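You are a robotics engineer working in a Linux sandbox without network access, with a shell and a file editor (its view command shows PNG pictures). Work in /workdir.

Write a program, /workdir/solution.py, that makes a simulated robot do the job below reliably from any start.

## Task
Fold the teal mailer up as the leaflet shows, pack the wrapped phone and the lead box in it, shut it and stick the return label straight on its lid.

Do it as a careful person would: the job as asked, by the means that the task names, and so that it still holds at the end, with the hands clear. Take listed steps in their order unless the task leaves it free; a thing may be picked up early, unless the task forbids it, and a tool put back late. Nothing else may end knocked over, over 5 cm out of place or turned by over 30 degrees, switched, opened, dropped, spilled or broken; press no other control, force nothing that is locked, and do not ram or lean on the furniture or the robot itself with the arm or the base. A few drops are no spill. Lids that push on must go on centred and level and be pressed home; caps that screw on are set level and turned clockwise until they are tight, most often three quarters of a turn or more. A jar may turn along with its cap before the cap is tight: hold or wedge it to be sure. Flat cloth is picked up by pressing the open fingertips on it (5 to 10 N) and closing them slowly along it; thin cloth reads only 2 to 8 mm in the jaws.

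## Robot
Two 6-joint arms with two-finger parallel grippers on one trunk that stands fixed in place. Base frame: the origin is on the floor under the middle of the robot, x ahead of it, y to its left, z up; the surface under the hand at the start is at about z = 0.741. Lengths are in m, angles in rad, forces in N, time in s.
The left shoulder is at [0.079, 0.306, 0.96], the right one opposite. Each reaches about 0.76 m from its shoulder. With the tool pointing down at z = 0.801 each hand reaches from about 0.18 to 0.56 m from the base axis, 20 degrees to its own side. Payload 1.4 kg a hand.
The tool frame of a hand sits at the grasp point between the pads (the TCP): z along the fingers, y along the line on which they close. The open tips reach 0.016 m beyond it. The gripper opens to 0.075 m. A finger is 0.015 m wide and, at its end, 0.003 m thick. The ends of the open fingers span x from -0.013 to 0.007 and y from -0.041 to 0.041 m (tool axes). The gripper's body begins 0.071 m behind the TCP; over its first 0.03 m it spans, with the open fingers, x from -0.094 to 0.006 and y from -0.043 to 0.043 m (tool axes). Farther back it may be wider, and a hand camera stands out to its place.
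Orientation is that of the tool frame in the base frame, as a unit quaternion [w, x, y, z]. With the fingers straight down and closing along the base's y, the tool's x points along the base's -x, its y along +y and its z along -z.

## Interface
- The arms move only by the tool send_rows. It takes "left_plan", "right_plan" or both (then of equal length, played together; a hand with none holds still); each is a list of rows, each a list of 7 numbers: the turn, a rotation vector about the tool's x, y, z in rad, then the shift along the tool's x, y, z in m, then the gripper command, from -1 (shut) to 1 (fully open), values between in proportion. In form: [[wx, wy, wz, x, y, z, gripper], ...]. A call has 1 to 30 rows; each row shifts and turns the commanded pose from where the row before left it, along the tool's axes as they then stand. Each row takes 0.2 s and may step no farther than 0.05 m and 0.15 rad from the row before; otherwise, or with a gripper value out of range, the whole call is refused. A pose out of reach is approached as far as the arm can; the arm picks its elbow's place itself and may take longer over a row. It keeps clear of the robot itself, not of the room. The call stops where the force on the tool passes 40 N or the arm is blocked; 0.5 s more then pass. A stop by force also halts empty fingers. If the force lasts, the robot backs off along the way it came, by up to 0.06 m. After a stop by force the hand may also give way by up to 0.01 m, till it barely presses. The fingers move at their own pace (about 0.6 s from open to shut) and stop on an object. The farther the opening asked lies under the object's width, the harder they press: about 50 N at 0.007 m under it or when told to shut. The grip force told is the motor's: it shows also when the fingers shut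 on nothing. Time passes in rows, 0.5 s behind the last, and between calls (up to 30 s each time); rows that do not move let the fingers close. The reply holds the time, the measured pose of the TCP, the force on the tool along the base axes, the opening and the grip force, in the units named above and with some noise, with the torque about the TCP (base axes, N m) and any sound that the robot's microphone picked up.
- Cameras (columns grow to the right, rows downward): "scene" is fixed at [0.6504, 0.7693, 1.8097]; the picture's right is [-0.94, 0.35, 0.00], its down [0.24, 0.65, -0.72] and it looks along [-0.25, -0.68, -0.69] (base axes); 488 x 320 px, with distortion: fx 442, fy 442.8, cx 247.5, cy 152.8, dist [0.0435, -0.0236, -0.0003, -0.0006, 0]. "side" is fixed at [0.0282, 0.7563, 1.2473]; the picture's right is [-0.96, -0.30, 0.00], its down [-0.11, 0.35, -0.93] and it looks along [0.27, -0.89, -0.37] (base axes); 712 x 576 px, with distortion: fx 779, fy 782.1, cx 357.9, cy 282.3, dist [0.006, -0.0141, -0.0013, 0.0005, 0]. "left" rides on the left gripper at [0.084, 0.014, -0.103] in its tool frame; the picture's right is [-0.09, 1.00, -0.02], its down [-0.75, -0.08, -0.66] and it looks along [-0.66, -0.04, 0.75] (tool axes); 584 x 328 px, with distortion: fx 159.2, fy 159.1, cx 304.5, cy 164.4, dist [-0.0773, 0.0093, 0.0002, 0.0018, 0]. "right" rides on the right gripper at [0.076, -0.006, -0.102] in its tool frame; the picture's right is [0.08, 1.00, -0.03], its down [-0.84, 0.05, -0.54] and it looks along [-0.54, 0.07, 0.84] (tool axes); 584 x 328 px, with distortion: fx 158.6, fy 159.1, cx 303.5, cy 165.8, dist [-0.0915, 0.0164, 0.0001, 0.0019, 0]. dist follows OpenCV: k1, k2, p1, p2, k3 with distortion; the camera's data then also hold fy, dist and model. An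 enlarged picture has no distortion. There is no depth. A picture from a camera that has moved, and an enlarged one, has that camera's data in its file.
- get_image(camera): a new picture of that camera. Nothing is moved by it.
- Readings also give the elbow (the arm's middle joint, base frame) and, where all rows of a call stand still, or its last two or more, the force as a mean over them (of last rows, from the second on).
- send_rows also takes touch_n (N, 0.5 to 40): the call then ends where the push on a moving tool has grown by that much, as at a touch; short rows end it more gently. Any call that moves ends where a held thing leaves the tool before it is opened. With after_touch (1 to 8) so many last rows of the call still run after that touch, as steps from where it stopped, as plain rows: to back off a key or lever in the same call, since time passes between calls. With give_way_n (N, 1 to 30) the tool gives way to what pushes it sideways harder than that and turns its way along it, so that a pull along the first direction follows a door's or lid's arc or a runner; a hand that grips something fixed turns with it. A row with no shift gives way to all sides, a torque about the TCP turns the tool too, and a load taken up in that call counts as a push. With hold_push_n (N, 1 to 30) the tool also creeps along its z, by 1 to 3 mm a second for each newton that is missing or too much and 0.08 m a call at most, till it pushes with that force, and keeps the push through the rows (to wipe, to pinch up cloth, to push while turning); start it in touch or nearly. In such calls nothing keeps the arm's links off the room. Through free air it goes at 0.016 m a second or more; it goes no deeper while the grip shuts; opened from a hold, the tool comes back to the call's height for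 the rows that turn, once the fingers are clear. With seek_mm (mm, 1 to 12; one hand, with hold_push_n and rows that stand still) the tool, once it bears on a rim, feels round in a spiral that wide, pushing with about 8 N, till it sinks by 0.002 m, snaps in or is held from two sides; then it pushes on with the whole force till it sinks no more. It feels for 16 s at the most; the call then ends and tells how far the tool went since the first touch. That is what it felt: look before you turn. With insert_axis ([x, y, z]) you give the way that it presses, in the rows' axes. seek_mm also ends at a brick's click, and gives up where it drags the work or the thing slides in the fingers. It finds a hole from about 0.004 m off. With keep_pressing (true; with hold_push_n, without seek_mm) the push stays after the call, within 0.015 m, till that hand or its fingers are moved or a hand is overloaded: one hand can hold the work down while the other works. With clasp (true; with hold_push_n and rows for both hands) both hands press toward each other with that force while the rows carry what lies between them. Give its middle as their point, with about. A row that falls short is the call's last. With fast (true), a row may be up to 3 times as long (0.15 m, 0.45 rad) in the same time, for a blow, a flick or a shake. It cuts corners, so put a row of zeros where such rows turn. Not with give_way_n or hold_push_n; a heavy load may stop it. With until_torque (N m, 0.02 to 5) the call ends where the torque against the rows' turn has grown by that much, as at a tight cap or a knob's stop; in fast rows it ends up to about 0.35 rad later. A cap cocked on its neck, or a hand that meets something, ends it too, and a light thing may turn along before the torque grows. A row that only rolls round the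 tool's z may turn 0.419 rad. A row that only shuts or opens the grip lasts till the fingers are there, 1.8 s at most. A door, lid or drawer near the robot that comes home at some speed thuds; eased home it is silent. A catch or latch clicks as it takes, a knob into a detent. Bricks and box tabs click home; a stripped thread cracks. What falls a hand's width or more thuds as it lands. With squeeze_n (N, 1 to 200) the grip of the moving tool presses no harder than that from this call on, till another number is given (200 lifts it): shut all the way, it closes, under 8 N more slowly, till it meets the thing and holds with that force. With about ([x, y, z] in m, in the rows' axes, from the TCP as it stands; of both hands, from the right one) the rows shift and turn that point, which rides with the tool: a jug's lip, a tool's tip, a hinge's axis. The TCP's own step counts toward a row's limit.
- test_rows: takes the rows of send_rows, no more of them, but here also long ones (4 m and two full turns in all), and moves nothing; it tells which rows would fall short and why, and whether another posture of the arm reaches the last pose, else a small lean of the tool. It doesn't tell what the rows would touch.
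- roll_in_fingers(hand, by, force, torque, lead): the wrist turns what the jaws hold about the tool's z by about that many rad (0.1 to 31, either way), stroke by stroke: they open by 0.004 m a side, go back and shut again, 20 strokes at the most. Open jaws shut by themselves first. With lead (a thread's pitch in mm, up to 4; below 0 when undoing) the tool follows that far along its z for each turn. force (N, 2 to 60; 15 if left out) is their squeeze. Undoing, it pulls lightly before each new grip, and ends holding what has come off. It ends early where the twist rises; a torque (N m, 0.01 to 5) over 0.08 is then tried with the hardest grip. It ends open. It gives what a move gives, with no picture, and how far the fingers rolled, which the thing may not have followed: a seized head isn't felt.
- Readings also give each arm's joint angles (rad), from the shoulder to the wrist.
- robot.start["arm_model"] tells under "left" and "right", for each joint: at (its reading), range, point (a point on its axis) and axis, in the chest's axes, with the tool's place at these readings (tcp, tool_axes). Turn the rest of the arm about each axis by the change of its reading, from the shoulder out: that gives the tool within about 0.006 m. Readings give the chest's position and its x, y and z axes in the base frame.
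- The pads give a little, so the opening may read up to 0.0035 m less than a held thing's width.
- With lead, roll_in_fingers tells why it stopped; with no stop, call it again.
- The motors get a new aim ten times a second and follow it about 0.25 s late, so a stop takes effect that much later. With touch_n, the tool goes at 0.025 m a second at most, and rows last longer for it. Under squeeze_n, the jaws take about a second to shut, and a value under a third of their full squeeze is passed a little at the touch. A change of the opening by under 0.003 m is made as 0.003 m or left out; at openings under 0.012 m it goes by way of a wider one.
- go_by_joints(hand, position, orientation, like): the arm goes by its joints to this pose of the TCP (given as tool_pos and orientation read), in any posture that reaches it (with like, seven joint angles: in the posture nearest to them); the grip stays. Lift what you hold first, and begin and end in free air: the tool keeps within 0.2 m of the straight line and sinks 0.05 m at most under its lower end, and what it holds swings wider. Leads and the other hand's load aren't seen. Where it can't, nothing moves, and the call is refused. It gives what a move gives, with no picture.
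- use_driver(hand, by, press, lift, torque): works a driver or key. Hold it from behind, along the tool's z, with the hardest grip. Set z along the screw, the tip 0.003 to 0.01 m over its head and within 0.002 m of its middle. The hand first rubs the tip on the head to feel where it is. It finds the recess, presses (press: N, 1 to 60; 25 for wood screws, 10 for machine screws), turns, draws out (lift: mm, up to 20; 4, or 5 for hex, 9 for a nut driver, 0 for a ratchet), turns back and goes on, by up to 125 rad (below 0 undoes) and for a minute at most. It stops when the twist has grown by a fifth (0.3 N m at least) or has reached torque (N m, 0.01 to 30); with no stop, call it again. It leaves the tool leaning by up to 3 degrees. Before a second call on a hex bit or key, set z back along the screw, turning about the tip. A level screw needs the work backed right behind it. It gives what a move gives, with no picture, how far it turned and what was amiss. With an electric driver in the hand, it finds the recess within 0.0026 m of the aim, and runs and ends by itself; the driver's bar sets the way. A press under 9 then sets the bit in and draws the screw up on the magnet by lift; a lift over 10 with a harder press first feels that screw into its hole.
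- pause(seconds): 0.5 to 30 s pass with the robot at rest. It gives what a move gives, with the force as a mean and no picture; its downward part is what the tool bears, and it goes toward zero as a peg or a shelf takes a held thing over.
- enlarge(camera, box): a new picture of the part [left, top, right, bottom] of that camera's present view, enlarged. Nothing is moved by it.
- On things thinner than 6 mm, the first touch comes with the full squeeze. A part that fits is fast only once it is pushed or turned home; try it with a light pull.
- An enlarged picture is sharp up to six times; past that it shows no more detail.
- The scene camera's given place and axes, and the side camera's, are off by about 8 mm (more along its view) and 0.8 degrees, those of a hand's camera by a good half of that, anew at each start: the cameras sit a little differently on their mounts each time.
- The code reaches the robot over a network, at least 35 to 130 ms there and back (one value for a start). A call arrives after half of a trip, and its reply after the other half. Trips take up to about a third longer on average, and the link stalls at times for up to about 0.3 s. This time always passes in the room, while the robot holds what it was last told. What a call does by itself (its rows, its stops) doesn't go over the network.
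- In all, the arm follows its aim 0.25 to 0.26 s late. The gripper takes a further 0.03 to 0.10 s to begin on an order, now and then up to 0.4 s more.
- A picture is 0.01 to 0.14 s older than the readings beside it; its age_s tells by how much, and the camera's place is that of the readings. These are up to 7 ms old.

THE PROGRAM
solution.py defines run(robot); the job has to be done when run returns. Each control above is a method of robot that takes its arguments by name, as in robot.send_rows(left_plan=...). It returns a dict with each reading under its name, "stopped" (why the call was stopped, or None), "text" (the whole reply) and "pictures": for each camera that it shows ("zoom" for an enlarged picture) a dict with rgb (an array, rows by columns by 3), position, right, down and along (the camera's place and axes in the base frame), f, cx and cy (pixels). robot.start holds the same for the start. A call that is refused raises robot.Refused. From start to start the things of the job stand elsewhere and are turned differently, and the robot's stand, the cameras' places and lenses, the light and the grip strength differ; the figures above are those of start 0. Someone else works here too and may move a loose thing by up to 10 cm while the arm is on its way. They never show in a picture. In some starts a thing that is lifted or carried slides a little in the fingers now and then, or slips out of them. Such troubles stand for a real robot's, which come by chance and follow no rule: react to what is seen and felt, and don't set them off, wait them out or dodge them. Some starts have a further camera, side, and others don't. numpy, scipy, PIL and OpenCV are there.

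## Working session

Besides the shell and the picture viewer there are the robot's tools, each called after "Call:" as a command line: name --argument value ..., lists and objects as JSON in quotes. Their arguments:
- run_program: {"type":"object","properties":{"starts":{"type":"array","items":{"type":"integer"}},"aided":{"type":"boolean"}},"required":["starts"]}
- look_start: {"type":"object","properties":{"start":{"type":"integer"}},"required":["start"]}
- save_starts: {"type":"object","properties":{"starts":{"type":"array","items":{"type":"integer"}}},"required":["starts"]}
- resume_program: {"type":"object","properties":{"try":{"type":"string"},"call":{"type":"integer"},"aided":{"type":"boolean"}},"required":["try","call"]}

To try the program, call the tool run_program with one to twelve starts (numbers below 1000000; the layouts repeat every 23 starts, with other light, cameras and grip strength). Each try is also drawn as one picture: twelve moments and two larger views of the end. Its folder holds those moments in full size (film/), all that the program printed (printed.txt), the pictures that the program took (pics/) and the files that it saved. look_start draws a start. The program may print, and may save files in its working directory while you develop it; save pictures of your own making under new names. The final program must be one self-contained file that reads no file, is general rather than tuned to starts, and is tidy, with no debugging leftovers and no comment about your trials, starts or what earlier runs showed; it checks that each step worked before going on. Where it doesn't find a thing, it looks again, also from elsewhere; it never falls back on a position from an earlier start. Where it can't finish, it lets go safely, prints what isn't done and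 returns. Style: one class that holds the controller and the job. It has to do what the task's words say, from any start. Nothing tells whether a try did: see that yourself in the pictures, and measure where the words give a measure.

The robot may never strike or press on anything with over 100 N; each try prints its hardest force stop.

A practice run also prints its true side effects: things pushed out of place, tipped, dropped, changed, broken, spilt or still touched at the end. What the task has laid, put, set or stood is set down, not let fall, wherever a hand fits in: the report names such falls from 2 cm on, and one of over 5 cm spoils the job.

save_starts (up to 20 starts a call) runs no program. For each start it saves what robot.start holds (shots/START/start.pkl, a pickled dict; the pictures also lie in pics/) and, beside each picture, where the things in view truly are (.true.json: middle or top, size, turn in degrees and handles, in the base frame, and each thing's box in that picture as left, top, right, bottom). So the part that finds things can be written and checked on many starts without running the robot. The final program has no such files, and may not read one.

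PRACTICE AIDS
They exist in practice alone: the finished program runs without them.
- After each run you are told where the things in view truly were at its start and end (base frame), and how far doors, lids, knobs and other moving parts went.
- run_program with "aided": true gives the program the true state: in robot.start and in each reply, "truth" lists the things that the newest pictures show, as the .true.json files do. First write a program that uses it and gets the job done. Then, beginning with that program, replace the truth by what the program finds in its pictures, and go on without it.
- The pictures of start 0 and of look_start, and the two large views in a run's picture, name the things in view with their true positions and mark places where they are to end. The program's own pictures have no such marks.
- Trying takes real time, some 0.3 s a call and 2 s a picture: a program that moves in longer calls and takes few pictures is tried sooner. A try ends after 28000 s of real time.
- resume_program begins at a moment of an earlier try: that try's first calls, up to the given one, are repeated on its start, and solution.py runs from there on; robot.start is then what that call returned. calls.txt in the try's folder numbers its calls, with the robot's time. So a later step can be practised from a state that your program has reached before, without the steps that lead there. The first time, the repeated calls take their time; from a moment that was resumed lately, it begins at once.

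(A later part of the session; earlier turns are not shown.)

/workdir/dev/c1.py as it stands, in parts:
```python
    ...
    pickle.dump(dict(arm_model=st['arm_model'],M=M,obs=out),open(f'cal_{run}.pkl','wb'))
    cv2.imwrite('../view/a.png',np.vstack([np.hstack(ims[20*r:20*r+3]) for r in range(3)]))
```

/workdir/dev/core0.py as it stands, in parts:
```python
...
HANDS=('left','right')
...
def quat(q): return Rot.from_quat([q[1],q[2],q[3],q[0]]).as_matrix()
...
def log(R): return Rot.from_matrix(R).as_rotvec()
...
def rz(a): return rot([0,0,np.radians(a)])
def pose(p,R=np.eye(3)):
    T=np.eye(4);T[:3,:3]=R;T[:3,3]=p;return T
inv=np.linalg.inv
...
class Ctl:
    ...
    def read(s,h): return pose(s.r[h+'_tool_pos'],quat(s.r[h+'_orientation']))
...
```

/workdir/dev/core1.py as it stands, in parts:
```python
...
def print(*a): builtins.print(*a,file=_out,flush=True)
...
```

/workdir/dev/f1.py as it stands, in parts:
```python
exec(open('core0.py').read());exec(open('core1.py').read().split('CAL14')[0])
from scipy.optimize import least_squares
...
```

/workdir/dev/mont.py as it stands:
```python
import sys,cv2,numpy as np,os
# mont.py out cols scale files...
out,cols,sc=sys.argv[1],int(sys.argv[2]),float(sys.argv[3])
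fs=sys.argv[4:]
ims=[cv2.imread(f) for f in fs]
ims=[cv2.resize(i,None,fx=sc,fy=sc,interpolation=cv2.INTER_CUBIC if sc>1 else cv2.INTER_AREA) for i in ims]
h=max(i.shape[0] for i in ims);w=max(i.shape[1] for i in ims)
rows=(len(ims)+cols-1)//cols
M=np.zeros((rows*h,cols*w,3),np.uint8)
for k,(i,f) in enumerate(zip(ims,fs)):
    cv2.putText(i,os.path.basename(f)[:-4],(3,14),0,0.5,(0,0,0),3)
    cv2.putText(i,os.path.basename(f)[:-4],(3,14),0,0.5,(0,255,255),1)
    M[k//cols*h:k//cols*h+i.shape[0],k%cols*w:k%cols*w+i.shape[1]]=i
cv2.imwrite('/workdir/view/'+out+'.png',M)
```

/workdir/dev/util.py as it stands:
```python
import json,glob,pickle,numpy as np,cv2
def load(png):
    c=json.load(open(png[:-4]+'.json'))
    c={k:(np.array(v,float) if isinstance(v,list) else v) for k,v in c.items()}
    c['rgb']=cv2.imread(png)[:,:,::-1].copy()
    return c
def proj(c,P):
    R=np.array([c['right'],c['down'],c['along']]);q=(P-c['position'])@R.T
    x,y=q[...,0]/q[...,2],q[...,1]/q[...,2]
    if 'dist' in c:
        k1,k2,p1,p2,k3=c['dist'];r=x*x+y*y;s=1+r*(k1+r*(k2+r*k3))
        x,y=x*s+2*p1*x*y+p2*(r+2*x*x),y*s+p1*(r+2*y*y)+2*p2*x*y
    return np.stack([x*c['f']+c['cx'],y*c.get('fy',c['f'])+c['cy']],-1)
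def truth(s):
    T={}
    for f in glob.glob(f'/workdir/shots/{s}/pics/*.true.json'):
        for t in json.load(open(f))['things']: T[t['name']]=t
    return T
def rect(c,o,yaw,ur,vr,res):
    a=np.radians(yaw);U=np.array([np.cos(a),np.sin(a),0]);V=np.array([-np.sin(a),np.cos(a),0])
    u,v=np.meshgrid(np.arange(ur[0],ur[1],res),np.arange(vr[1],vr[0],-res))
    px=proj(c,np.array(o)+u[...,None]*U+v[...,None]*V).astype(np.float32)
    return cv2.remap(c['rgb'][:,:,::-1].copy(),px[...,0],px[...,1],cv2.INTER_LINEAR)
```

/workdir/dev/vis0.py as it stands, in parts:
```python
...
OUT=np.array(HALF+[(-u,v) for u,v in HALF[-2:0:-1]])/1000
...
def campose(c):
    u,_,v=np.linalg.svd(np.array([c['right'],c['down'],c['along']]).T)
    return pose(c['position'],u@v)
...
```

Call:
run_program --starts '[14,3]' --aided true

```text
start 14: the program ran to its end; ended at 73 s after 47 calls; force stops 0; side effects: none; picture: runs/021_start14/film.png
truly, at the start (base frame, m): teal mailer middle [0.36, -0.04, 0.737], turned -100.0 degrees; wrapped phone middle [0.601, 0.161, 0.744], turned -140.0 degrees; teal mailer inside top [0.364, -0.041, 0.738], turned -100.0 degrees; lead box middle [0.392, 0.243, 0.745], turned -154.0 degrees; return label middle [0.521, -0.296, 0.811], turned -110.0 degrees; teal mailer left front ear middle [0.297, 0.085, 0.737], turned to -0.0 degrees (shut 90.0, open 0.0); teal mailer right outer wall middle [0.339, -0.159, 0.737], turned to -0.0 degrees (shut 90.0, open 0.0); teal mailer right front ear middle [0.258, -0.137, 0.737], turned to -0.0 degrees (shut 90.0, open 0.0); teal mailer left wall top middle [0.386, 0.109, 0.737], turned to 0.0 degrees (shut 90.0, open 0.0); teal mailer right wall top middle [0.334, -0.189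, 0.737], turned to 0.0 degrees (shut 90.0, open 0.0); teal mailer left outer wall middle [0.381, 0.078, 0.737], turned to -0.0 degrees (shut 90.0, open 0.0); teal mailer left inner wall middle [0.391, 0.139, 0.737], turned to 0.0 degrees (shut 90.0, open 0.0); teal mailer front wall middle [0.277, -0.026, 0.737], turned to 0.0 degrees (shut 90.0, open 0.0); teal mailer right inner wall middle [0.329, -0.22, 0.737], turned to 0.0 degrees (shut 90.0, open 0.0); teal mailer right back ear middle [0.423, -0.166, 0.737], turned to 0.0 degrees (shut 90.0, open 0.0); teal mailer back wall middle [0.444, -0.055, 0.737], turned to -0.0 degrees (shut 90.0, open 0.0)
truly, at the end (base frame, m): teal mailer middle [0.36, -0.04, 0.737], turned -100.0 degrees; wrapped phone middle [0.601, 0.161, 0.744], turned -140.0 degrees; teal mailer inside top [0.364, -0.041, 0.738], turned -100.0 degrees; lead box middle [0.392, 0.243, 0.745], turned -154.0 degrees; return label middle [0.521, -0.296, 0.811], turned -110.0 degrees; teal mailer right wall top middle [0.334, -0.189, 0.737], turned to 0.0 degrees (shut 90.0, open 0.0); teal mailer right inner wall middle [0.329, -0.22, 0.737], turned to 0.0 degrees (shut 90.0, open 0.0); teal mailer right outer wall middle [0.339, -0.159, 0.737], turned to -0.0 degrees (shut 90.0, open 0.0); teal mailer left inner wall middle [0.391, 0.139, 0.737], turned to 0.0 degrees (shut 90.0, open 0.0); teal mailer right back ear middle [0.423, -0.166, 0.737], turned to 0.0 degrees (shut 90.0, open 0.0); teal mailer left wall top middle [0.386, 0.109, 0.737], turned to 0.0 degrees (shut 90.0, open 0.0); teal mailer left outer wall middle [0.381, 0.078, 0.737], turned to -0.0 degrees (shut 90.0, open 0.0); teal mailer right front ear middle [0.258, -0.137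, 0.737], turned to -0.0 degrees (shut 90.0, open 0.0); teal mailer left front ear middle [0.297, 0.085, 0.737], turned to -0.0 degrees (shut 90.0, open 0.0); teal mailer right lid wing middle [0.51, -0.172, 0.737], turned to 0.0 degrees (shut 90.0, open 0.0); teal mailer back wall middle [0.444, -0.055, 0.737], turned to -0.0 degrees (shut 90.0, open 0.0)
truly, parts that move: teal mailer left front ear turns from 90 (shut) to 0 (open) degrees: -0 at the start, -0 to -0 on the way, -0 at the end; teal mailer right outer wall turns from 90 (shut) to 0 (open) degrees: -0 at the start, -0 to -0 on the way, -0 at the end; teal mailer right front ear turns from 90 (shut) to 0 (open) degrees: -0 at the start, -0 to -0 on the way, -0 at the end; teal mailer left wall top turns from 90 (shut) to 0 (open) degrees: 0 at the start, 0 to 0 on the way, 0 at the end; teal mailer right wall top turns from 90 (shut) to 0 (open) degrees: 0 at the start, 0 to 0 on the way, 0 at the end; teal mailer left outer wall turns from 90 (shut) to 0 (open) degrees: -0 at the start, -0 to -0 on the way, -0 at the end; teal mailer left inner wall turns from 90 (shut) to 0 (open) degrees: 0 at the start, 0 to 0 on the way, 0 at the end; teal mailer front wall turns from 90 (shut) to 0 (open) degrees: 0 at the start, 0 to 0 on the way, 0 at the end

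start 3: the program ran to its end; ended at 70 s after 47 calls; force stops 0; side effects: none; picture: runs/021_start3/film.png
truly, at the start (base frame, m): teal mailer middle [0.32, -0.077, 0.74], turned -74.0 degrees; wrapped phone middle [0.576, 0.203, 0.747], turned 28.0 degrees; teal mailer inside top [0.324, -0.076, 0.741], turned -74.0 degrees; lead box middle [0.429, 0.212, 0.749], turned -87.0 degrees; return label middle [0.403, -0.345, 0.814], turned -67.0 degrees; teal mailer right outer wall middle [0.353, -0.192, 0.74], turned to -0.0 degrees (shut 90.0, open 0.0); teal mailer right wall top middle [0.362, -0.223, 0.74], turned to 0.0 degrees (shut 90.0, open 0.0); teal mailer right back ear middle [0.432, -0.163, 0.74], turned to 0.0 degrees (shut 90.0, open 0.0); teal mailer right inner wall middle [0.37, -0.252, 0.74], turned to 0.0 degrees (shut 90.0, open 0.0); teal mailer right front ear middle [0.271, -0.209, 0.74], turned to -0.0 degrees (shut 90.0, open 0.0); teal mailer left inner wall middle [0.27, 0.098, 0.74], turned to 0.0 degrees (shut 90.0, open 0.0); teal mailer left back ear middle [0.369, 0.055, 0.74], turned to 0.0 degrees (shut 90.0, open 0.0); teal mailer back wall middle [0.402, -0.054, 0.74], turned to -0.0 degrees (shut 90.0, open 0.0); teal mailer left wall top middle [0.279, 0.068, 0.74], turned to 0.0 degrees (shut 90.0, open 0.0); teal mailer front wall middle [0.239, -0.1, 0.74], turned to 0.0 degrees (shut 90.0, open 0.0); teal mailer left lid wing middle [0.456, 0.07, 0.74], turned to 0.0 degrees (shut 90.0, open 0.0)
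truly, at the end (base frame, m): teal mailer middle [0.32, -0.077, 0.74], turned -74.0 degrees; wrapped phone middle [0.576, 0.203, 0.747], turned 28.0 degrees; teal mailer inside top [0.324, -0.076, 0.741], turned -74.0 degrees; lead box middle [0.429, 0.212, 0.749], turned -87.0 degrees; return label middle [0.403, -0.345, 0.814], turned -67.0 degrees; teal mailer right outer wall middle [0.353, -0.192, 0.74], turned to -0.0 degrees (shut 90.0, open 0.0); teal mailer right wall top middle [0.362, -0.223, 0.74], turned to 0.0 degrees (shut 90.0, open 0.0); teal mailer right inner wall middle [0.37, -0.252, 0.74], turned to 0.0 degrees (shut 90.0, open 0.0); teal mailer right back ear middle [0.432, -0.163, 0.74], turned to 0.0 degrees (shut 90.0, open 0.0); teal mailer right front ear middle [0.271, -0.209, 0.74], turned to -0.0 degrees (shut 90.0, open 0.0); label feeder middle [0.438, -0.331, 0.776], turned -67.0 degrees; teal mailer left inner wall middle [0.27, 0.098, 0.74], turned to 0.0 degrees (shut 90.0, open 0.0); teal mailer left back ear middle [0.369, 0.055, 0.74], turned to 0.0 degrees (shut 90.0, open 0.0); teal mailer back wall middle [0.402, -0.054, 0.74], turned to -0.0 degrees (shut 90.0, open 0.0); teal mailer left wall top middle [0.279, 0.068, 0.74], turned to 0.0 degrees (shut 90.0, open 0.0); teal mailer left lid wing middle [0.456, 0.07, 0.74], turned to 0.0 degrees (shut 90.0, open 0.0)
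truly, parts that move: teal mailer right outer wall turns from 90 (shut) to 0 (open) degrees: -0 at the start, -0 to -0 on the way, -0 at the end; teal mailer right wall top turns from 90 (shut) to 0 (open) degrees: 0 at the start, 0 to 0 on the way, 0 at the end; teal mailer right back ear turns from 90 (shut) to 0 (open) degrees: 0 at the start, 0 to 0 on the way, 0 at the end; teal mailer right inner wall turns from 90 (shut) to 0 (open) degrees: 0 at the start, 0 to 0 on the way, 0 at the end; teal mailer right front ear turns from 90 (shut) to 0 (open) degrees: -0 at the start, -0 to -0 on the way, -0 at the end; teal mailer left inner wall turns from 90 (shut) to 0 (open) degrees: 0 at the start, 0 to 0 on the way, 0 at the end; teal mailer left back ear turns from 90 (shut) to 0 (open) degrees: 0 at the start, 0 to 0 on the way, 0 at the end; teal mailer back wall turns from 90 (shut) to 0 (open) degrees: -0 at the start, -0 to -0 on the way, -0 at the end
```

```bash
cd /workdir; paste runs/021_start14/out.txt <(cut -c12- runs/021_start3/out.txt)
```

```text
n3      100  -5 -20 -22 -14 -16 -14 |  -7 -16 -17 -10 -26 -24	  -5 -11 -10 -18 -16 -18 |  -3 -17 -17 -14 -25 -17
wait    100  -4 -21 -23  -8  -6  -5 |  -6 -15 -14  -9 -17 -13	  -4 -12 -10  -9  -9 -13 |  -3 -15 -13 -14 -16  -8
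n3        0  13  20  12  18  23  22 |   3  18   9  12  19  20	   5  14   7  21  19  16 |   7  21  16  12  22  22
wait      0  12  20   8  16  14  12 |   4  18   5  11  13  16	   3  13   1  20  11  14 |   7  21  15   8  15  17
n6      100  -5 -13 -14 -16 -13 -15 |  -6 -13 -14 -14 -20 -10	  -5 -15 -19  -9 -15 -13 |  -3 -14 -14 -15 -18 -15
wait    100  -6 -12 -11 -14 -11 -13 |  -6 -13 -11 -13 -16  -9	  -5 -15 -19  -7 -12 -12 |  -3 -14 -13 -11 -12  -7
n6        0  11  24  19  10  18  19 |   6  24  12   9  16  19	   5  19  11  15  17  16 |   5  23  12  13  13  13
wait      0  10  26  19   6  14  14 |   7  25  12   6  14  16	   6  18  10  15  15  15 |   6  23  11  12   9   5
n20     100  -5 -14 -13 -12  -8 -14 | -10 -14 -14 -11 -21 -10	  -6 -19 -18  -6  -9 -14 |  -6 -20 -17  -7 -14  -9
wait    100  -5 -13 -12  -4  -6  -9 | -10 -13 -11 -12 -21 -11	  -6 -19 -19  -4  -9 -14 |  -7 -19 -16  -8 -14  -7
n20       0   7  22  10  10  13   7 |   6  20   7  13  15  10	   9  21  10  13  18  11 |   7  22   9  16  15   8
wait      0   6  21   8  10  11   4 |   6  20   6  13  15   8	   9  20   9  14  18  11 |   7  20   6  17  15   9
step      6   1  15   3   4   5  -2 |   1  14   0   3  10   1	   3  14   3   8  12   5 |   2  14  -1  10   9   4
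step     12  -2  10  -3  -1  -1  -7 |  -2  11  -3  -4   4  -3	   0   9  -1   1   6   2 |  -1   8  -6   4   1  -2
step     18  -6   3  -9  -6  -6 -12 |  -7   4 -10  -7  -2 -10	  -5   3  -6  -4   0  -5 |  -6   4 -10  -5  -5  -8
step     24  -8  -2 -12 -15  -9 -10 |  -7  -1 -17  -5  -7 -14	  -6  -2 -12  -9  -6 -10 |  -7  -2 -14  -9  -9 -14
step     30  -6  -7 -17 -13  -9 -10 |  -8  -6  -8 -13 -12 -11	  -7 -10 -18  -7 -12 -15 |  -8  -8 -16 -12 -16 -11
step     36 -10  -9 -10 -16 -14 -14 | -10 -12 -14 -11 -17 -16	  -7 -13 -18 -12 -11 -14 |  -8 -14 -23  -7 -15 -14
step     41 -11 -14 -17 -11 -16 -15 |  -8 -18 -16  -7 -18 -14	  -5 -17 -21  -9 -11 -12 |  -8 -18 -15 -12 -13 -10
step     47  -7 -10 -10 -16 -11 -11 |  -9 -19 -21  -7 -20 -13	  -7 -15 -17  -9 -12 -10 |  -5 -20 -20  -7 -12 -12
step     53  -9 -13 -14 -14 -13 -16 | -10 -15 -15 -11 -20 -13	  -5 -15 -17 -11 -11 -16 |  -8 -16 -17  -9 -16 -15
step     59 -10 -15 -16 -13 -14 -12 |  -4 -11  -9 -15 -15  -7	  -6 -17 -15 -14 -11 -15 |  -7 -16 -15 -12 -15 -10
step     65  -6 -12  -9 -13 -12 -11 |  -6 -12 -13 -14 -17 -12	  -4 -20 -20 -11  -8 -11 |  -4 -20 -20  -9 -13 -13
step     72  -6 -17 -15 -13 -10  -9 |  -6 -14 -12 -16 -17  -9	  -5 -17 -16 -14  -8 -12 |  -7 -22 -25  -4 -11 -12
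step     65  -1 -11  -9  -7  -4  -1 |  -2  -9  -6  -1 -11  -2	   0 -13 -12  -4  -2  -5 |   0 -15 -17   2  -5  -3
step     59   2  -5  -3  -1   2   4 |   1  -2   1   3  -5   3	   2  -6  -5   2   4   2 |   1  -9 -11   6   1   3
step     53   7   1   4   4   8  10 |   4   3   3  12   0   9	   4   1   3   6   8   3 |   6  -4  -5  12   7   8
step     47   7   5   7  13   9   7 |   7   9  11   7   7  15	   7   5   4  13  13  11 |   7   2   1  15  13  14
step     41   8  11  12  14  12   9 |   7  13   3  14  11  11	   7  11   8  14  18  16 |  10   8   6  15  17  12
step     36   6  16  12   8  13  11 |   5  21  12   9  13  11	   3  17   8  15  11  13 |   7  13   9  13  11  13
step     30   7  21   8  13  11   7 |   6  25  14   6  16  14	   8  17   6  19  14  14 |  10  20  10  13  17  13
step     24   8  20   8   9  11  10 |   7  20   5  10  14  10	   6  18   6  17  12  14 |   7  22  10  11  14  12
step     18  11  19   9  15  16  16 |   6  19   3  15  14   8	   2  23  12  14   9   7 |   8  21   6  15  12  10
step     12   7  21   9  15  14   7 |   4  16   4  17  11  10	   8  18   8  16  15  12 |   5  21   6  17  12  10
step      6  12  23  11  11  17  12 |   4  19   6  15  14   8	   4  15   6  15  13  14 |  10  18   0  20  14  12
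step      0   8  29  18   8  13  11 |   6  20   7  11  15  14	   4  19   8  14  10  10 |   8  19   6  18  14  13
n6      100  -7 -14 -19  -8 -13 -14 |  -7 -19 -20 -10 -19 -12	  -7 -20 -25  -8 -15 -13 |  -9 -18 -17 -12 -21 -15
dith1   100   2   8   2   5   1   6 |  -1   5  -4   4  -1   0	   0   6  -2   3  -2  -1 |  -1   3  -2   4  -3   1
n6        0   9  21  14  11  16  15 |   7  25   6  15  18  14	   5  13  -1  19  14  13 |   8  22   9  12  17  18
n6      100 -11 -17 -18 -13 -15 -13 |  -6 -15 -16 -11 -21 -12	  -4 -22 -29  -5 -15 -13 |  -7 -19 -18 -10 -21 -19
dith2   100   2   4  -2   6   2   4 |  -1   8  -9   4   1   2	  -2   4  -9   6   2   1 |   0   5  -7   4   1  -1
n6        0  11  22  15  12  18  18 |   6  24  14   9  13  12	  10  18   8  18  21  17 |   3  20   9  14  15  13
n6      100  -6 -16 -20 -10 -15 -11 |  -8 -17 -16 -15 -19 -12	  -2 -19 -23  -6 -10  -9 |  -7 -16 -14 -12 -17 -13
dith3   100  -3   1  -6   0  -1  -2 |  -4   2  -9   1   0  -3	   1   6  -5   5  -2   5 |  -3  -1   0   0  -6  -1
n6        0  11  17   6  15  20  17 |   0  18   7  15  12   9	   3  17   5  22  15  16 |   8  22   8  15  19  18
```

```bash
cd /workdir/dev; cat > lay.py <<'EOF'
from util import *
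exec(open('core0.py').read());exec(open('vis0.py').read())
names={}
tiles=[]
for s in range(23):
    T=truth(s);res=.004
    c=load(f'/workdir/shots/{s}/pics/000_scene.png');z=T['teal mailer']['centre'][2]
    im=rect(c,[0,0,z],-90,(-.55,.65),(0.05,.95),res)
    px=lambda p:np.int32(np.c_[(.55-p[:,1])/res,(.95-p[:,0])/res])
    for n,t in T.items():
        names.setdefault(n,[]).append(s)
        if n.startswith('teal mailer ') or 'centre' not in t: continue
        R=rz(t.get('yaw',0))[:2,:2];o=np.array(t['centre'][:2])
        P=OUT if n=='teal mailer' else np.array([[1,1],[1,-1],[-1,-1],[-1,1]])*np.array(t['size'][:2])/2
        cv2.polylines(im,[px(P@R.T+o)],True,(0,255,255),1)
    cv2.polylines(im,[px(OUT@rz(-90)[:2,:2].T+[.34,-.02])],True,(0,0,255),1)
    cv2.putText(im,str(s),(3,14),0,.5,(0,0,255),2);tiles.append(im)
tiles.append(tiles[0]*0)
cv2.imwrite('../view/a.png',np.vstack([np.hstack(tiles[i:i+6]) for i in range(0,24,6)]))
print({k:len(v) for k,v in names.items() if not k.startswith('teal mailer ')})
for k,t in truth(14).items():
    if not k.startswith('teal mailer '): print({a:b for a,b in t.items() if a!='box'})
EOF
python3 lay.py
```

```text
{'teal mailer': 23, 'wrapped phone': 23, 'lead box': 23, 'return label': 23, 'label feeder': 6, 'green wide plug': 2, 'blue wide plug': 2, 'blue small plug': 2, 'green small plug': 1}
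{'name': 'teal mailer', 'centre': [0.36, -0.04, 0.737], 'size': [0.181, 0.112, 0.002], 'yaw': -100.0, 'tilt': 0, 'foot_top_z': [0.736, 0.738]}
{'name': 'wrapped phone', 'centre': [0.601, 0.161, 0.744], 'size': [0.138, 0.058, 0.017], 'yaw': -140.0, 'tilt': 0, 'foot_top_z': [0.736, 0.753]}
{'name': 'lead box', 'centre': [0.392, 0.243, 0.745], 'size': [0.078, 0.041, 0.019], 'yaw': -154.0, 'tilt': 0, 'foot_top_z': [0.736, 0.755]}
{'name': 'return label', 'centre': [0.521, -0.296, 0.811], 'size': [0.06, 0.09, 0.0], 'yaw': -110.0, 'tilt': 0, 'foot_top_z': [0.81, 0.812]}
```

View /workdir/view/a.png

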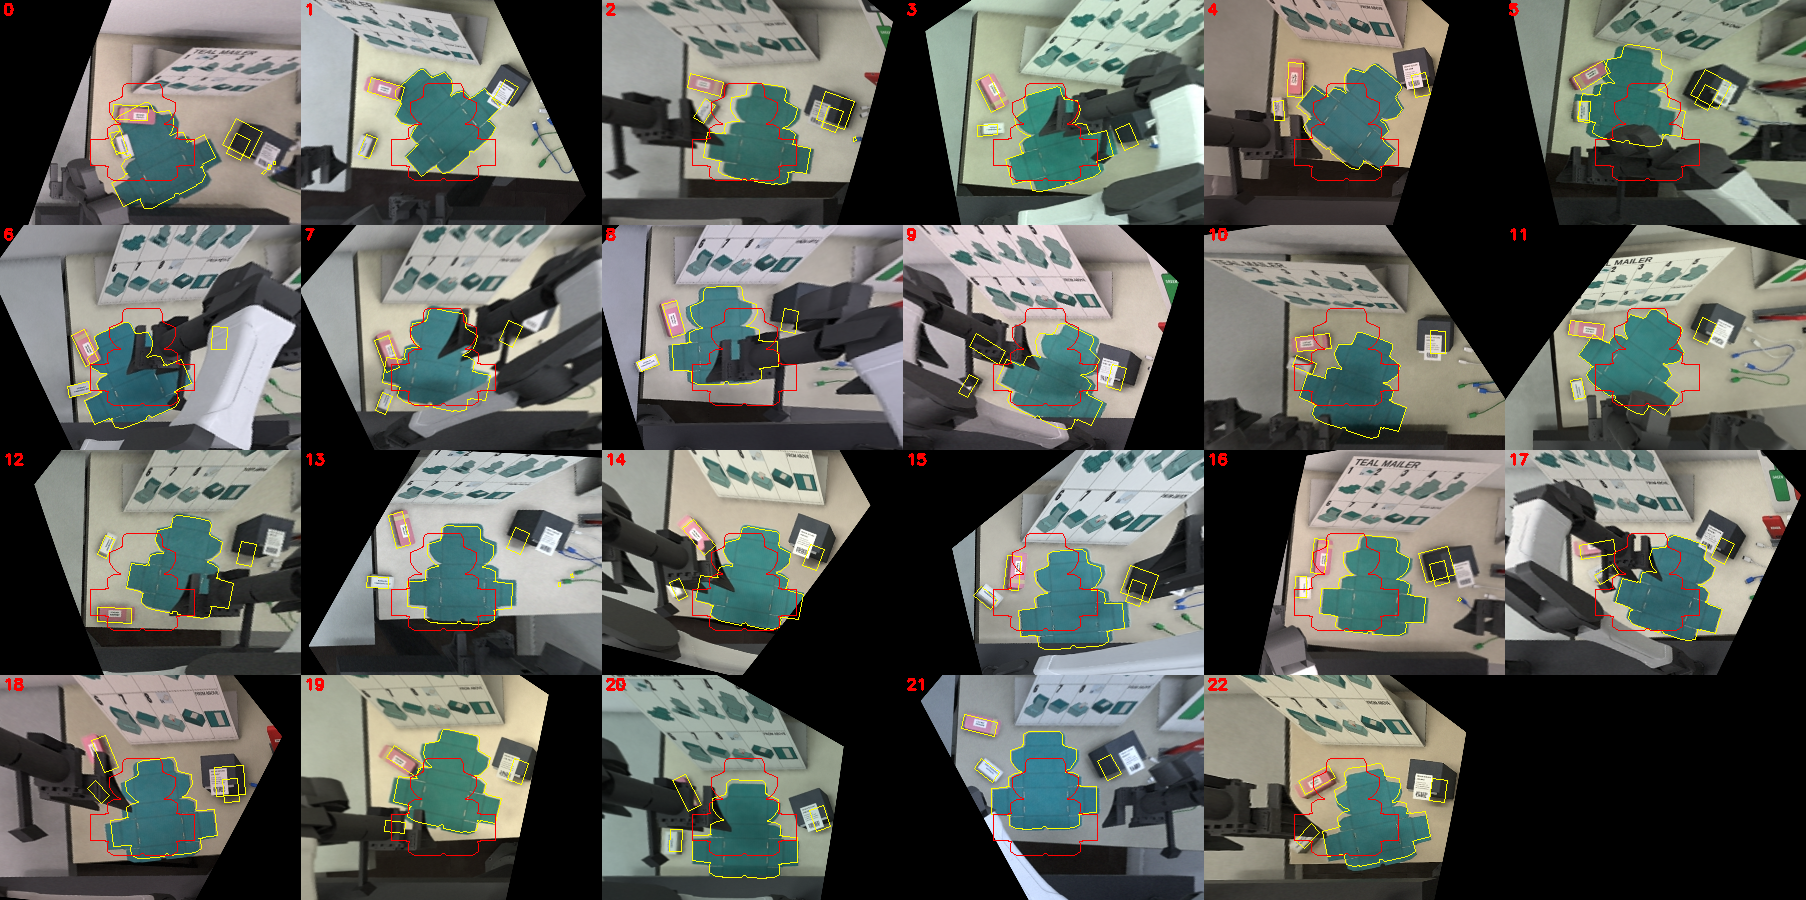

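```bash
cd /workdir/dev; cat c2.py; python3 - <<'EOF'
from util import *
import pickle
for s in range(23):
    T=truth(s);m=T['teal mailer']
    f=lambda n:'%s y%4d t%d z%+.0f %s'%(np.round(np.array(T[n]['centre'][:2])*1e3).astype(int),T[n]['yaw'],T[n]['tilt'],1e3*(T[n]['foot_top_z'][0]-m['foot_top_z'][0]),np.round(np.array(T[n]['size'])*1e3).astype(int) if n in('lead box','wrapped phone') else '')
    print(s,m['foot_top_z'][0],f('teal mailer'),'|',f('wrapped phone'),'|',f('lead box'),'|',f('return label'))
print(truth(0)['label feeder'],truth(0)['return label'])
j=json.load(open('/workdir/shots/0/pics/000_scene.true.json')) if False else json.load(open(glob.glob('/workdir/shots/0/pics/*scene*.true.json')[0]))
print({k:v for k,v in j.items() if k!='things'})
EOF
```

```text
exec(open('core0.py').read())
from scipy.optimize import least_squares
import sys
def grav(arm,q):
    T,P,A=arm.chain(q)
    coms=[(P[1]+P[2])/2,(P[2]+P[3])/2,(P[3]+P[4])/2,(P[4]+P[5])/2,(T@[-0.04,0,-0.09,1])[:3]];ms=[1.47,0.98,0.47,0.4,0.6]
    tau=np.zeros(6)
    for i in range(1,6):
        for k in range(i-1,5): tau[i]+=A[i]@np.cross(coms[k]-P[i],[0,0,-9.81*ms[k]])
    return tau
groups=dict(off=(6,.03),cam=(6,np.r_[[.004]*3,[.008]*3]),base=(6,np.r_[[.002]*3,[.001,.001,.006]]),baseL=(6,np.r_[[.01]*3,[.02]*3]),grav=(6,np.r_[[.005]*3,[.03]*3]),back=(6,.01),scale=(6,.02),tool=(6,np.r_[[.005]*3,[.03]*3]),sin=(12,.01),gs=(6,.01))
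for run in sys.argv[1:]:
  D=pickle.load(open(f'cal_{run}.pkl','rb'))
  for h in HANDS:
    arm=Arm(D['arm_model'][h],np.array([0,0,.96]));O=[o for o in D['obs'] if o['h']==h and o['n']>100]
    for o in O:
        o['qq']=arm.ik(o['T'],o['q']);o['qq']=(o['qq']+o['q'])/2 if np.abs(o['qq']-o['q']).max()<.002 else o['q']
        o['g']=grav(arm,o['q']);o['s']=np.sign(o['q']-o['qp']);o['L']=np.linalg.cholesky(inv(inv(o['A'])*.3+np.diag([.0003**2]*3+[.0008**2]*3)))
    K=np.mean([inv(o['T'])@o['C'] for o in O],0);u,_,v=np.linalg.svd(K[:3,:3]);K[:3,:3]=u@v
    for use in (['off','cam','base'],['off','cam','base','grav'],['off','cam','base','back'],['off','cam','base','scale'],['off','cam','base','grav','scale'],['off','cam','base','grav','scale','back'],['off','cam','baseL','grav','scale','back','sin','gs']):
        sg=np.concatenate([np.ones(groups[g][0])*groups[g][1] for g in use])
        def un(x):
            d={};i=0
            for g in use: d[g]=x[i:i+groups[g][0]];i+=groups[g][0]
            return d
        def errs(x):
            d=un(x*sg);z=np.zeros(6);out=[];b=d.get('base',d.get('baseL'))
            for o in O:
                q=o['qq']+d['off']+d.get('grav',z)*o['g']+d.get('back',z)*o['s']+d.get('scale',z)*(o['q']-arm.at)+d.get('gs',z)*np.tanh(o['g']/.05)
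                if 'sin' in d:q=q+d['sin'][:6]*np.sin(2*o['q'])+d['sin'][6:]*np.cos(2*o['q'])
                C=pose(b[:3],rot(b[3:]))@arm.fk(q)@K@pose(d['cam'][:3],rot(d['cam'][3:]))
                E=inv(o['X'])@inv(C)@D['M'];out.append(np.r_[E[:3,3],log(E[:3,:3])])
            return np.array(out)
        f=lambda x:np.r_[np.concatenate([o['L'].T@e for o,e in zip(O,errs(x))]),x]
        r=least_squares(f,np.zeros(len(sg)),loss='soft_l1',f_scale=2,max_nfev=12)
        print(run,h,len(O),use,'cost %.0f'%r.cost,np.round(np.sqrt((errs(r.x)**2).mean(0))*1e3,1))
        if len(use)>=6:
            for k,v in un(r.x*sg).items(): print('     ',k,np.round(v*1e3,1))
0 0.741 [ 268 -105] y -62 t0 z+0  | [499  28] y -93 t0 z+2 [138  58  17] | [380  76] y-162 t0 z+2 [87 46 19] | [ 363 -404] y-117 t0 z+74 
1 0.733 [420 -58] y -49 t0 z+0  | [592 211] y-107 t1 z+0 [138  58  17] | [364 282] y 158 t0 z+0 [87 46 21] | [ 577 -269] y-122 t0 z+74 
2 0.73 [339 -69] y -99 t0 z+0  | [610 136] y  76 t0 z+0 [138  58  17] | [505 141] y -33 t0 z+0 [90 47 19] | [ 472 -371] y-109 t0 z+74 
3 0.739 [320 -77] y -74 t0 z+0  | [576 203] y  28 t0 z+0 [138  58  17] | [429 212] y -87 t0 z+0 [79 42 20] | [ 403 -345] y -67 t0 z+74 
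4 0.734 [435 -17] y-128 t0 z+0  | [630 184] y 178 t0 z+0 [138  58  17] | [507 250] y-175 t0 z+0 [78 41 19] | [ 609 -317] y -79 t0 z+74 
5 0.746 [491  44] y-100 t0 z+0  | [649 201] y -59 t1 z+0 [138  58  17] | [503 232] y 179 t0 z+2 [82 43 19] | [ 560 -257] y-119 t0 z+75 
6 0.74 [282  -2] y -67 t0 z+0  | [457 210] y-155 t1 z-1 [138  58  17] | [293 234] y -77 t0 z+0 [86 45 21] | [ 497 -329] y -93 t0 z+74 
7 0.748 [333   9] y-100 t0 z+0  | [435 205] y-160 t1 z+0 [138  58  17] | [236 217] y -21 t0 z+0 [78 41 19] | [ 515 -289] y-116 t0 z+74 
8 0.741 [427  56] y -88 t0 z+0  | [575 261] y-164 t0 z+0 [138  58  17] | [397 365] y -67 t0 z+0 [80 42 20] | [ 566 -201] y -99 t0 z+74 
9 0.744 [280 -35] y-114 t0 z+0  | [454 212] y-122 t0 z+0 [138  58  17] | [306 288] y -31 t0 z+0 [82 43 20] | [ 339 -304] y-105 t0 z+74 
10 0.749 [239 -46] y-109 t0 z+0  | [479 112] y  96 t0 z+0 [138  58  17] | [390 148] y-112 t0 z+0 [87 46 21] | [ 481 -386] y -92 t0 z+74 
11 0.737 [351  54] y-125 t0 z+0  | [531 224] y -98 t3 z+0 [138  58  17] | [294 258] y-169 t0 z+0 [79 42 21] | [ 525 -250] y-115 t0 z+75 
12 0.746 [ 407 -170] y-101 t0 z+0  | [289  92] y  88 t0 z+0 [138  58  17] | [562 126] y -24 t0 z+0 [80 42 19] | [ 534 -435] y-103 t0 z+75 
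13 0.739 [369 -85] y -91 t0 z+0  | [630 156] y-166 t0 z+0 [138  58  17] | [420 243] y -94 t0 z+0 [87 45 19] | [ 586 -318] y-114 t0 z+74 
14 0.736 [360 -40] y-100 t0 z+0  | [601 161] y-140 t0 z+0 [138  58  17] | [392 243] y-154 t0 z+0 [78 41 19] | [ 521 -296] y-110 t0 z+74 
15 0.731 [ 271 -124] y -86 t0 z+0  | [458 111] y  -6 t0 z+0 [138  58  17] | [359 219] y-130 t0 z+0 [88 46 21] | [ 378 -382] y-110 t0 z+74 
16 0.745 [ 328 -124] y -95 t0 z+0  | [524  88] y 173 t0 z+0 [138  58  17] | [403 163] y  -1 t0 z+0 [85 45 21] | [ 457 -393] y -75 t0 z+74 
17 0.734 [ 326 -106] y-107 t0 z+0  | [552 179] y -81 t0 z+0 [138  58  17] | [452 144] y -60 t0 z+0 [86 45 19] | [ 547 -322] y-118 t0 z+75 
18 0.733 [ 338 -105] y -84 t0 z+0  | [634 130] y  22 t0 z+0 [138  58  17] | [483 156] y-136 t0 z+0 [83 44 21] | [ 488 -373] y -86 t0 z+74 
19 0.748 [451 -35] y-102 t0 z+0  | [607 134] y-123 t1 z+0 [138  58  17] | [342 175] y -96 t0 z+0 [81 42 19] | [ 564 -318] y-109 t0 z+74 
20 0.74 [253 -22] y -91 t0 z+0  | [479 209] y  27 t0 z+0 [138  58  17] | [288 254] y 178 t0 z+0 [89 47 20] | [ 376 -322] y -71 t0 z+74 
21 0.73 [448 -14] y -89 t0 z+0  | [748 244] y  77 t0 z+0 [138  58  17] | [568 214] y  52 t0 z+0 [90 47 20] | [ 580 -275] y -62 t0 z+74 
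22 0.732 [ 314 -139] y -79 t0 z+0  | [531  98] y -61 t0 z+0 [138  58  17] | [305 135] y -44 t0 z+0 [91 48 21] | [ 489 -388] y -98 t0 z+74 
{'name': 'label feeder', 'centre': [0.396, -0.421, 0.778], 'size': [0.12, 0.118, 0.075], 'yaw': -117.0, 'tilt': 0, 'foot_top_z': [0.741, 0.816], 'box': [-1, 143, 69, 195]} {'name': 'return label', 'centre': [0.363, -0.404, 0.816], 'size': [0.06, 0.09, 0.0], 'yaw': -117.0, 'tilt': 0, 'foot_top_z': [0.815, 0.817]}
{'time_s': 0.0}
```

Call:
save_starts --starts '[37,60,23,44]'

```text
shots/37: start.pkl, pics/000_scene.true.json, pics/000_right.true.json, pics/000_left.true.json, pics/000_side.true.json
shots/60: start.pkl, pics/000_scene.true.json, pics/000_right.true.json, pics/000_left.true.json, pics/000_side.true.json
shots/23: start.pkl, pics/000_scene.true.json, pics/000_right.true.json, pics/000_left.true.json, pics/000_side.true.json
shots/44: start.pkl, pics/000_scene.true.json, pics/000_right.true.json, pics/000_left.true.json, pics/000_side.true.json
```

```bash
cd /workdir/dev; python3 - <<'EOF'
from util import *
import pickle
for s in (14,37,60,0,23,21,44):
    T=truth(s);m=T['teal mailer']
    f=lambda n:'%s y%4d t%d z%+.0f %s'%(np.round(np.array(T[n]['centre'][:2])*1e3).astype(int),T[n]['yaw'],T[n]['tilt'],1e3*(T[n]['foot_top_z'][0]-m['foot_top_z'][0]),np.round(np.array(T[n]['size'])*1e3).astype(int))
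    print(s,m['foot_top_z'][0],f('teal mailer'),'|',f('wrapped phone'),'|',f('lead box'),'|',f('return label'))
exec(open('core0.py').read());exec(open('vis0.py').read())
for s in list(range(23))+[37,60,23,44]:
    st=pickle.load(open(f'/workdir/shots/{s}/start.pkl','rb'));o=[]
    for h in HANDS:
        T=pose(st[h+'_tool_pos'],quat(st[h+'_orientation']));K=inv(T)@campose(st['pictures'][h]);o+=[np.round(T[:3,3]*1e3).astype(int),np.round(K[:3,3]*1e3).astype(int),np.round(K[:3,2],2)]
    print(s,*o,list(st['pictures']))
print(st['arm_model']['left'])
EOF
```

```text
14 0.736 [360 -40] y-100 t0 z+0 [181 112   2] | [601 161] y-140 t0 z+0 [138  58  17] | [392 243] y-154 t0 z+0 [78 41 19] | [ 521 -296] y-110 t0 z+74 [60 90  0]
37 0.736 [360 -40] y-100 t0 z+0 [181 112   2] | [601 161] y-140 t0 z+0 [138  58  17] | [392 243] y-154 t0 z+0 [78 41 19] | [ 521 -296] y-110 t0 z+74 [60 90  0]
60 0.736 [360 -40] y-100 t0 z+0 [181 112   2] | [601 161] y-140 t0 z+0 [138  58  17] | [392 243] y-154 t0 z+0 [78 41 19] | [ 521 -296] y-110 t0 z+74 [60 90  0]
0 0.741 [ 268 -105] y -62 t0 z+0 [181 112   2] | [499  28] y -93 t0 z+2 [138  58  17] | [380  76] y-162 t0 z+2 [87 46 19] | [ 363 -404] y-117 t0 z+74 [60 90  0]
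23 0.741 [ 268 -105] y -62 t0 z+0 [181 112   2] | [499  28] y -93 t0 z+2 [138  58  17] | [380  76] y-162 t0 z+2 [87 46 19] | [ 363 -404] y-117 t0 z+74 [60 90  0]
21 0.73 [448 -14] y -89 t0 z+0 [181 112   2] | [748 244] y  77 t0 z+0 [138  58  17] | [568 214] y  52 t0 z+0 [90 47 20] | [ 580 -275] y -62 t0 z+74 [60 90  0]
44 0.73 [448 -14] y -89 t0 z+0 [181 112   2] | [748 244] y  77 t0 z+0 [138  58  17] | [568 214] y  52 t0 z+0 [90 47 20] | [ 580 -275] y -62 t0 z+74 [60 90  0]
0 [299 398 953] [  85   16 -103] [-0.66 -0.04  0.75] [ 331 -314  954] [  75   -7 -102] [-0.54  0.07  0.84] ['scene', 'right', 'left', 'side']
1 [384 198 948] [  89    9 -107] [-0.65 -0.1   0.75] [ 296 -154 1005] [  83   -3 -103] [-0.54  0.11  0.83] ['scene', 'right', 'left', 'side']
2 [278 436 982] [  83   16 -103] [-0.56 -0.05  0.83] [ 322 -228 1007] [  88   -8 -108] [-0.65  0.06  0.76] ['scene', 'right', 'left', 'side']
3 [358 166 954] [  83   15 -101] [-0.56  0.01  0.83] [ 358 -162  953] [  85  -14 -106] [-0.56  0.08  0.83] ['scene', 'right', 'left', 'side']
4 [319 528 949] [  80   11 -108] [-0.67 -0.02  0.75] [ 311 -120  995] [  85  -11 -106] [-0.56  0.07  0.83] ['scene', 'right', 'left', 'side']
5 [246 481 986] [  86   10 -104] [-0.54 -0.06  0.84] [ 314 -103  960] [  80  -12 -103] [-0.65  0.12  0.75] ['scene', 'right', 'left', 'side']
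6 [ 296  159 1011] [  82   12 -102] [-0.6  -0.05  0.8 ] [ 303 -134  993] [  83   -7 -103] [-0.57  0.05  0.82] ['scene', 'right', 'left', 'side']
7 [300 148 961] [  83   12 -107] [-0.64  0.    0.77] [ 260  -85 1014] [  78   -5 -105] [-0.62 -0.    0.78] ['scene', 'right', 'left', 'side']
8 [305 252 954] [  81    7 -106] [-0.67 -0.09  0.74] [ 267  -56 1004] [  77   -6 -105] [-0.67  0.07  0.74] ['scene', 'right', 'left', 'side']
9 [302 142 958] [  78    8 -104] [-0.64 -0.05  0.77] [ 301 -141  957] [  81  -11 -105] [-0.65  0.    0.76] ['scene', 'right', 'left', 'side']
10 [314 120 962] [  86    5 -104] [-0.66 -0.01  0.75] [ 298 -147  989] [  81   -6 -108] [-0.58  0.03  0.82] ['scene', 'right', 'left', 'side']
11 [ 314  238 1017] [  89   11 -106] [-0.62 -0.08  0.78] [260 -69 999] [  81   -6 -108] [-0.57  0.12  0.82] ['scene', 'right', 'left', 'side']
12 [272  15 961] [  84    9 -104] [-0.67 -0.13  0.73] [ 282 -276  960] [  85   -8 -103] [-0.62 -0.    0.78] ['scene', 'right', 'left', 'side']
13 [309 118 954] [  80    6 -102] [-0.58 -0.02  0.82] [ 251 -474 1010] [  86   -6 -106] [-0.67  0.02  0.74] ['scene', 'right', 'left', 'side']
14 [309 122 950] [  84    8 -103] [-0.64 -0.13  0.76] [ 310 -116  950] [  85  -11 -106] [-0.62  0.12  0.78] ['scene', 'right', 'left', 'side']
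15 [267  41 998] [  79   10 -102] [-0.63 -0.06  0.77] [ 311 -242  983] [  76  -11 -104] [-0.61 -0.    0.79] ['scene', 'right', 'left', 'side']
16 [ 291  416 1000] [  88   10 -106] [-0.55 -0.02  0.84] [ 298 -258  958] [  79   -2 -102] [-0.63  0.13  0.77] ['scene', 'right', 'left', 'side']
17 [319  98 949] [  84    5 -105] [-0.63 -0.05  0.77] [ 342 -197  948] [  78  -10 -106] [-0.63  0.    0.78] ['scene', 'right', 'left', 'side']
18 [361 483 942] [  82   14 -101] [-0.56 -0.09  0.82] [ 330 -215  992] [  80   -7 -106] [-0.67 -0.    0.75] ['scene', 'right', 'left', 'side']
19 [308 121 962] [  80    5 -103] [-0.54 -0.09  0.83] [ 300 -142  982] [  78   -6 -104] [-0.64  0.13  0.76] ['scene', 'right', 'left', 'side']
20 [347 186 954] [  80   14 -103] [-0.59 -0.08  0.8 ] [ 305 -129  977] [  81   -3 -104] [-0.6  -0.01  0.8 ] ['scene', 'right', 'left', 'side']
21 [258 473 992] [  85    9 -103] [-0.65 -0.07  0.76] [319 -92 944] [  78   -8 -106] [-0.68  0.09  0.73] ['scene', 'right', 'left', 'side']
22 [271  21 948] [  86    9 -106] [-0.6  -0.09  0.8 ] [ 300 -255  982] [  84  -10 -104] [-0.57  0.09  0.82] ['scene', 'right', 'left', 'side']
37 [348 189 950] [  86    4 -105] [-0.61 -0.1   0.78] [ 303 -134  999] [  81   -6 -107] [-0.66  0.07  0.75] ['scene', 'right', 'left', 'side']
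60 [361 162 950] [  82   14 -101] [-0.61 -0.12  0.78] [ 346 -187  949] [  87   -8 -107] [-0.63  0.08  0.77] ['scene', 'right', 'left', 'side']
23 [299 398 954] [  83   11 -104] [-0.62 -0.04  0.78] [ 314 -297  954] [  82   -6 -102] [-0.54  0.1   0.84] ['scene', 'right', 'left', 'side']
44 [317 536 946] [  86    8 -107] [-0.63 -0.03  0.78] [ 306 -133 1007] [  85  -12 -107] [-0.61  0.1   0.78] ['scene', 'right', 'left', 'side']
{'at': [-0.66689, 0.41993, 0.0, 1.44775, 1.26135, 1.57341, -0.65293], 'range': [[-2.58309, 3.01942], [-1.53589, 2.05949], [0.0, 0.0], [0.03491, 3.05433], [-1.53589, 1.53589], [0.03491, 3.10669], [-2.05949, 2.05949]], 'point': [[0.06, 0.3, -0.0409], [0.0757, 0.3124, 0.0], [0.0757, 0.3124, 0.0], [0.1603, 0.3789, 0.2411], [0.3582, 0.5347, 0.2268], [0.3899, 0.5597, 0.1533], [0.3592, 0.5356, 0.1175]], 'axis': [[0.0, 0.0, -1.0], [-0.6186, 0.7857, 0.0], [0.0, 0.0, 0.0], [-0.6186, 0.7857, 0.0], [-0.6186, 0.7857, 0.0], [0.7857, 0.6185, 0.0126], [-0.0082, -0.0098, 0.9999]], 'slides': [False, False, False, False, False, False, False], 'tcp': [0.3163, 0.5363, -0.0139], 'tool_axes': [[-0.9999, -0.014, -0.0084], [-0.0141, 0.9999, 0.0097], [0.0082, 0.0098, -0.9999]]}
```

```bash
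cd /workdir; cat runs/020*/pics/039_zoom.json; echo; cat runs/020*/pics/000_right.json; echo; python3 - <<'EOF'
import pickle
d=pickle.load(open('runs/006_start14/log.pkl','rb'));print(d['log'][3]['r']['text']);print(d['log'][3]['r'].keys())
print({k:v for k,v in d['log'][3]['pic'][1].items() if k!='rgb'})
EOF
python3 dev/mont.py a 4 0.7 runs/005*/pics/00[1-8]_zoom.png
```

```text
{"position": [0.2612, -0.1331, 0.892], "right": [0.147, 0.914, 0.3782], "down": [0.7579, -0.3498, 0.5508], "along": [0.6356, 0.2056, -0.7441], "f": 264.3, "cx": 305.1, "cy": 182.8, "age_s": 0.028}
{"position": [0.2257, -0.1295, 1.056], "right": [-0.071, 0.9906, 0.1167], "down": [0.7887, -0.0159, 0.6145], "along": [0.6106, 0.1357, -0.7802], "f": 159.1, "cx": 304.2, "cy": 164.4, "fy": 159.4, "dist": [-0.083, 0.0179, -0.0001, -0.0005, 0], "model": "radial", "age_s": 0.034}
time_s: 10.2
left_tool_pos: [0.2983, 0.3501, 0.9473]
left_orientation: [-0.006, -0.002, 1.0, 0.001]
left_ft_force: [0.7, 0.4, 0.4]
left_ft_torque: [0.0, 0.04, 0.0]
left_finger_gap: 0.0749
left_grasp_force: 0.1
left_joint angles: [-0.175, 0.075, 0.0, 1.878, 1.199, 1.574, -0.169]
left_elbow: [0.0989, 0.307, 1.223]
right_tool_pos: [0.3864, 0.0022, 0.9414]
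right_orientation: [0.085, -0.442, 0.819, 0.356]
right_ft_force: [1.3, -0.4, 1.8]
right_ft_torque: [-0.06, -0.03, -0.03]
right_finger_gap: 0.0746
right_grasp_force: 0.0
right_joint angles: [0.527, 0.616, 0.0, 1.276, 1.009, 0.855, -0.372]
right_elbow: [0.2091, -0.213, 1.1749]
right joints allow a turn about the tool's z of: [2.443, -1.745]
chest position: [0.0002, 0.0001, 0.9601]
chest axes: [[1.0, 0.0, 0.0], [0.0, 1.0, 0.0], [0.0, 0.0, 1.0]]
dict_keys(['stopped', 'text', 'time_s', 'left_tool_pos', 'left_orientation', 'left_ft_force', 'left_ft_torque', 'left_finger_gap', 'left_grasp_force', 'left_joint angles', 'left_elbow', 'right_tool_pos', 'right_orientation', 'right_ft_force', 'right_ft_torque', 'right_finger_gap', 'right_grasp_force', 'right_joint angles', 'right_elbow', "right joints allow a turn about the tool's z of", 'chest position', 'chest axes', 'truth'])
{'position': array([ 0.3632, -0.1276,  0.9739]), 'right': array([-0.7937,  0.2445,  0.557 ]), 'down': array([0.5926, 0.1045, 0.7987]), 'along': array([ 0.137 ,  0.964 , -0.2278]), 'f': 159.1, 'cx': 304.2, 'cy': 164.4, 'fy': 159.4, 'dist': array([-0.083 ,  0.0179, -0.0001, -0.0005,  0.    ]), 'model': 'radial', 'age_s': 0.037}
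```

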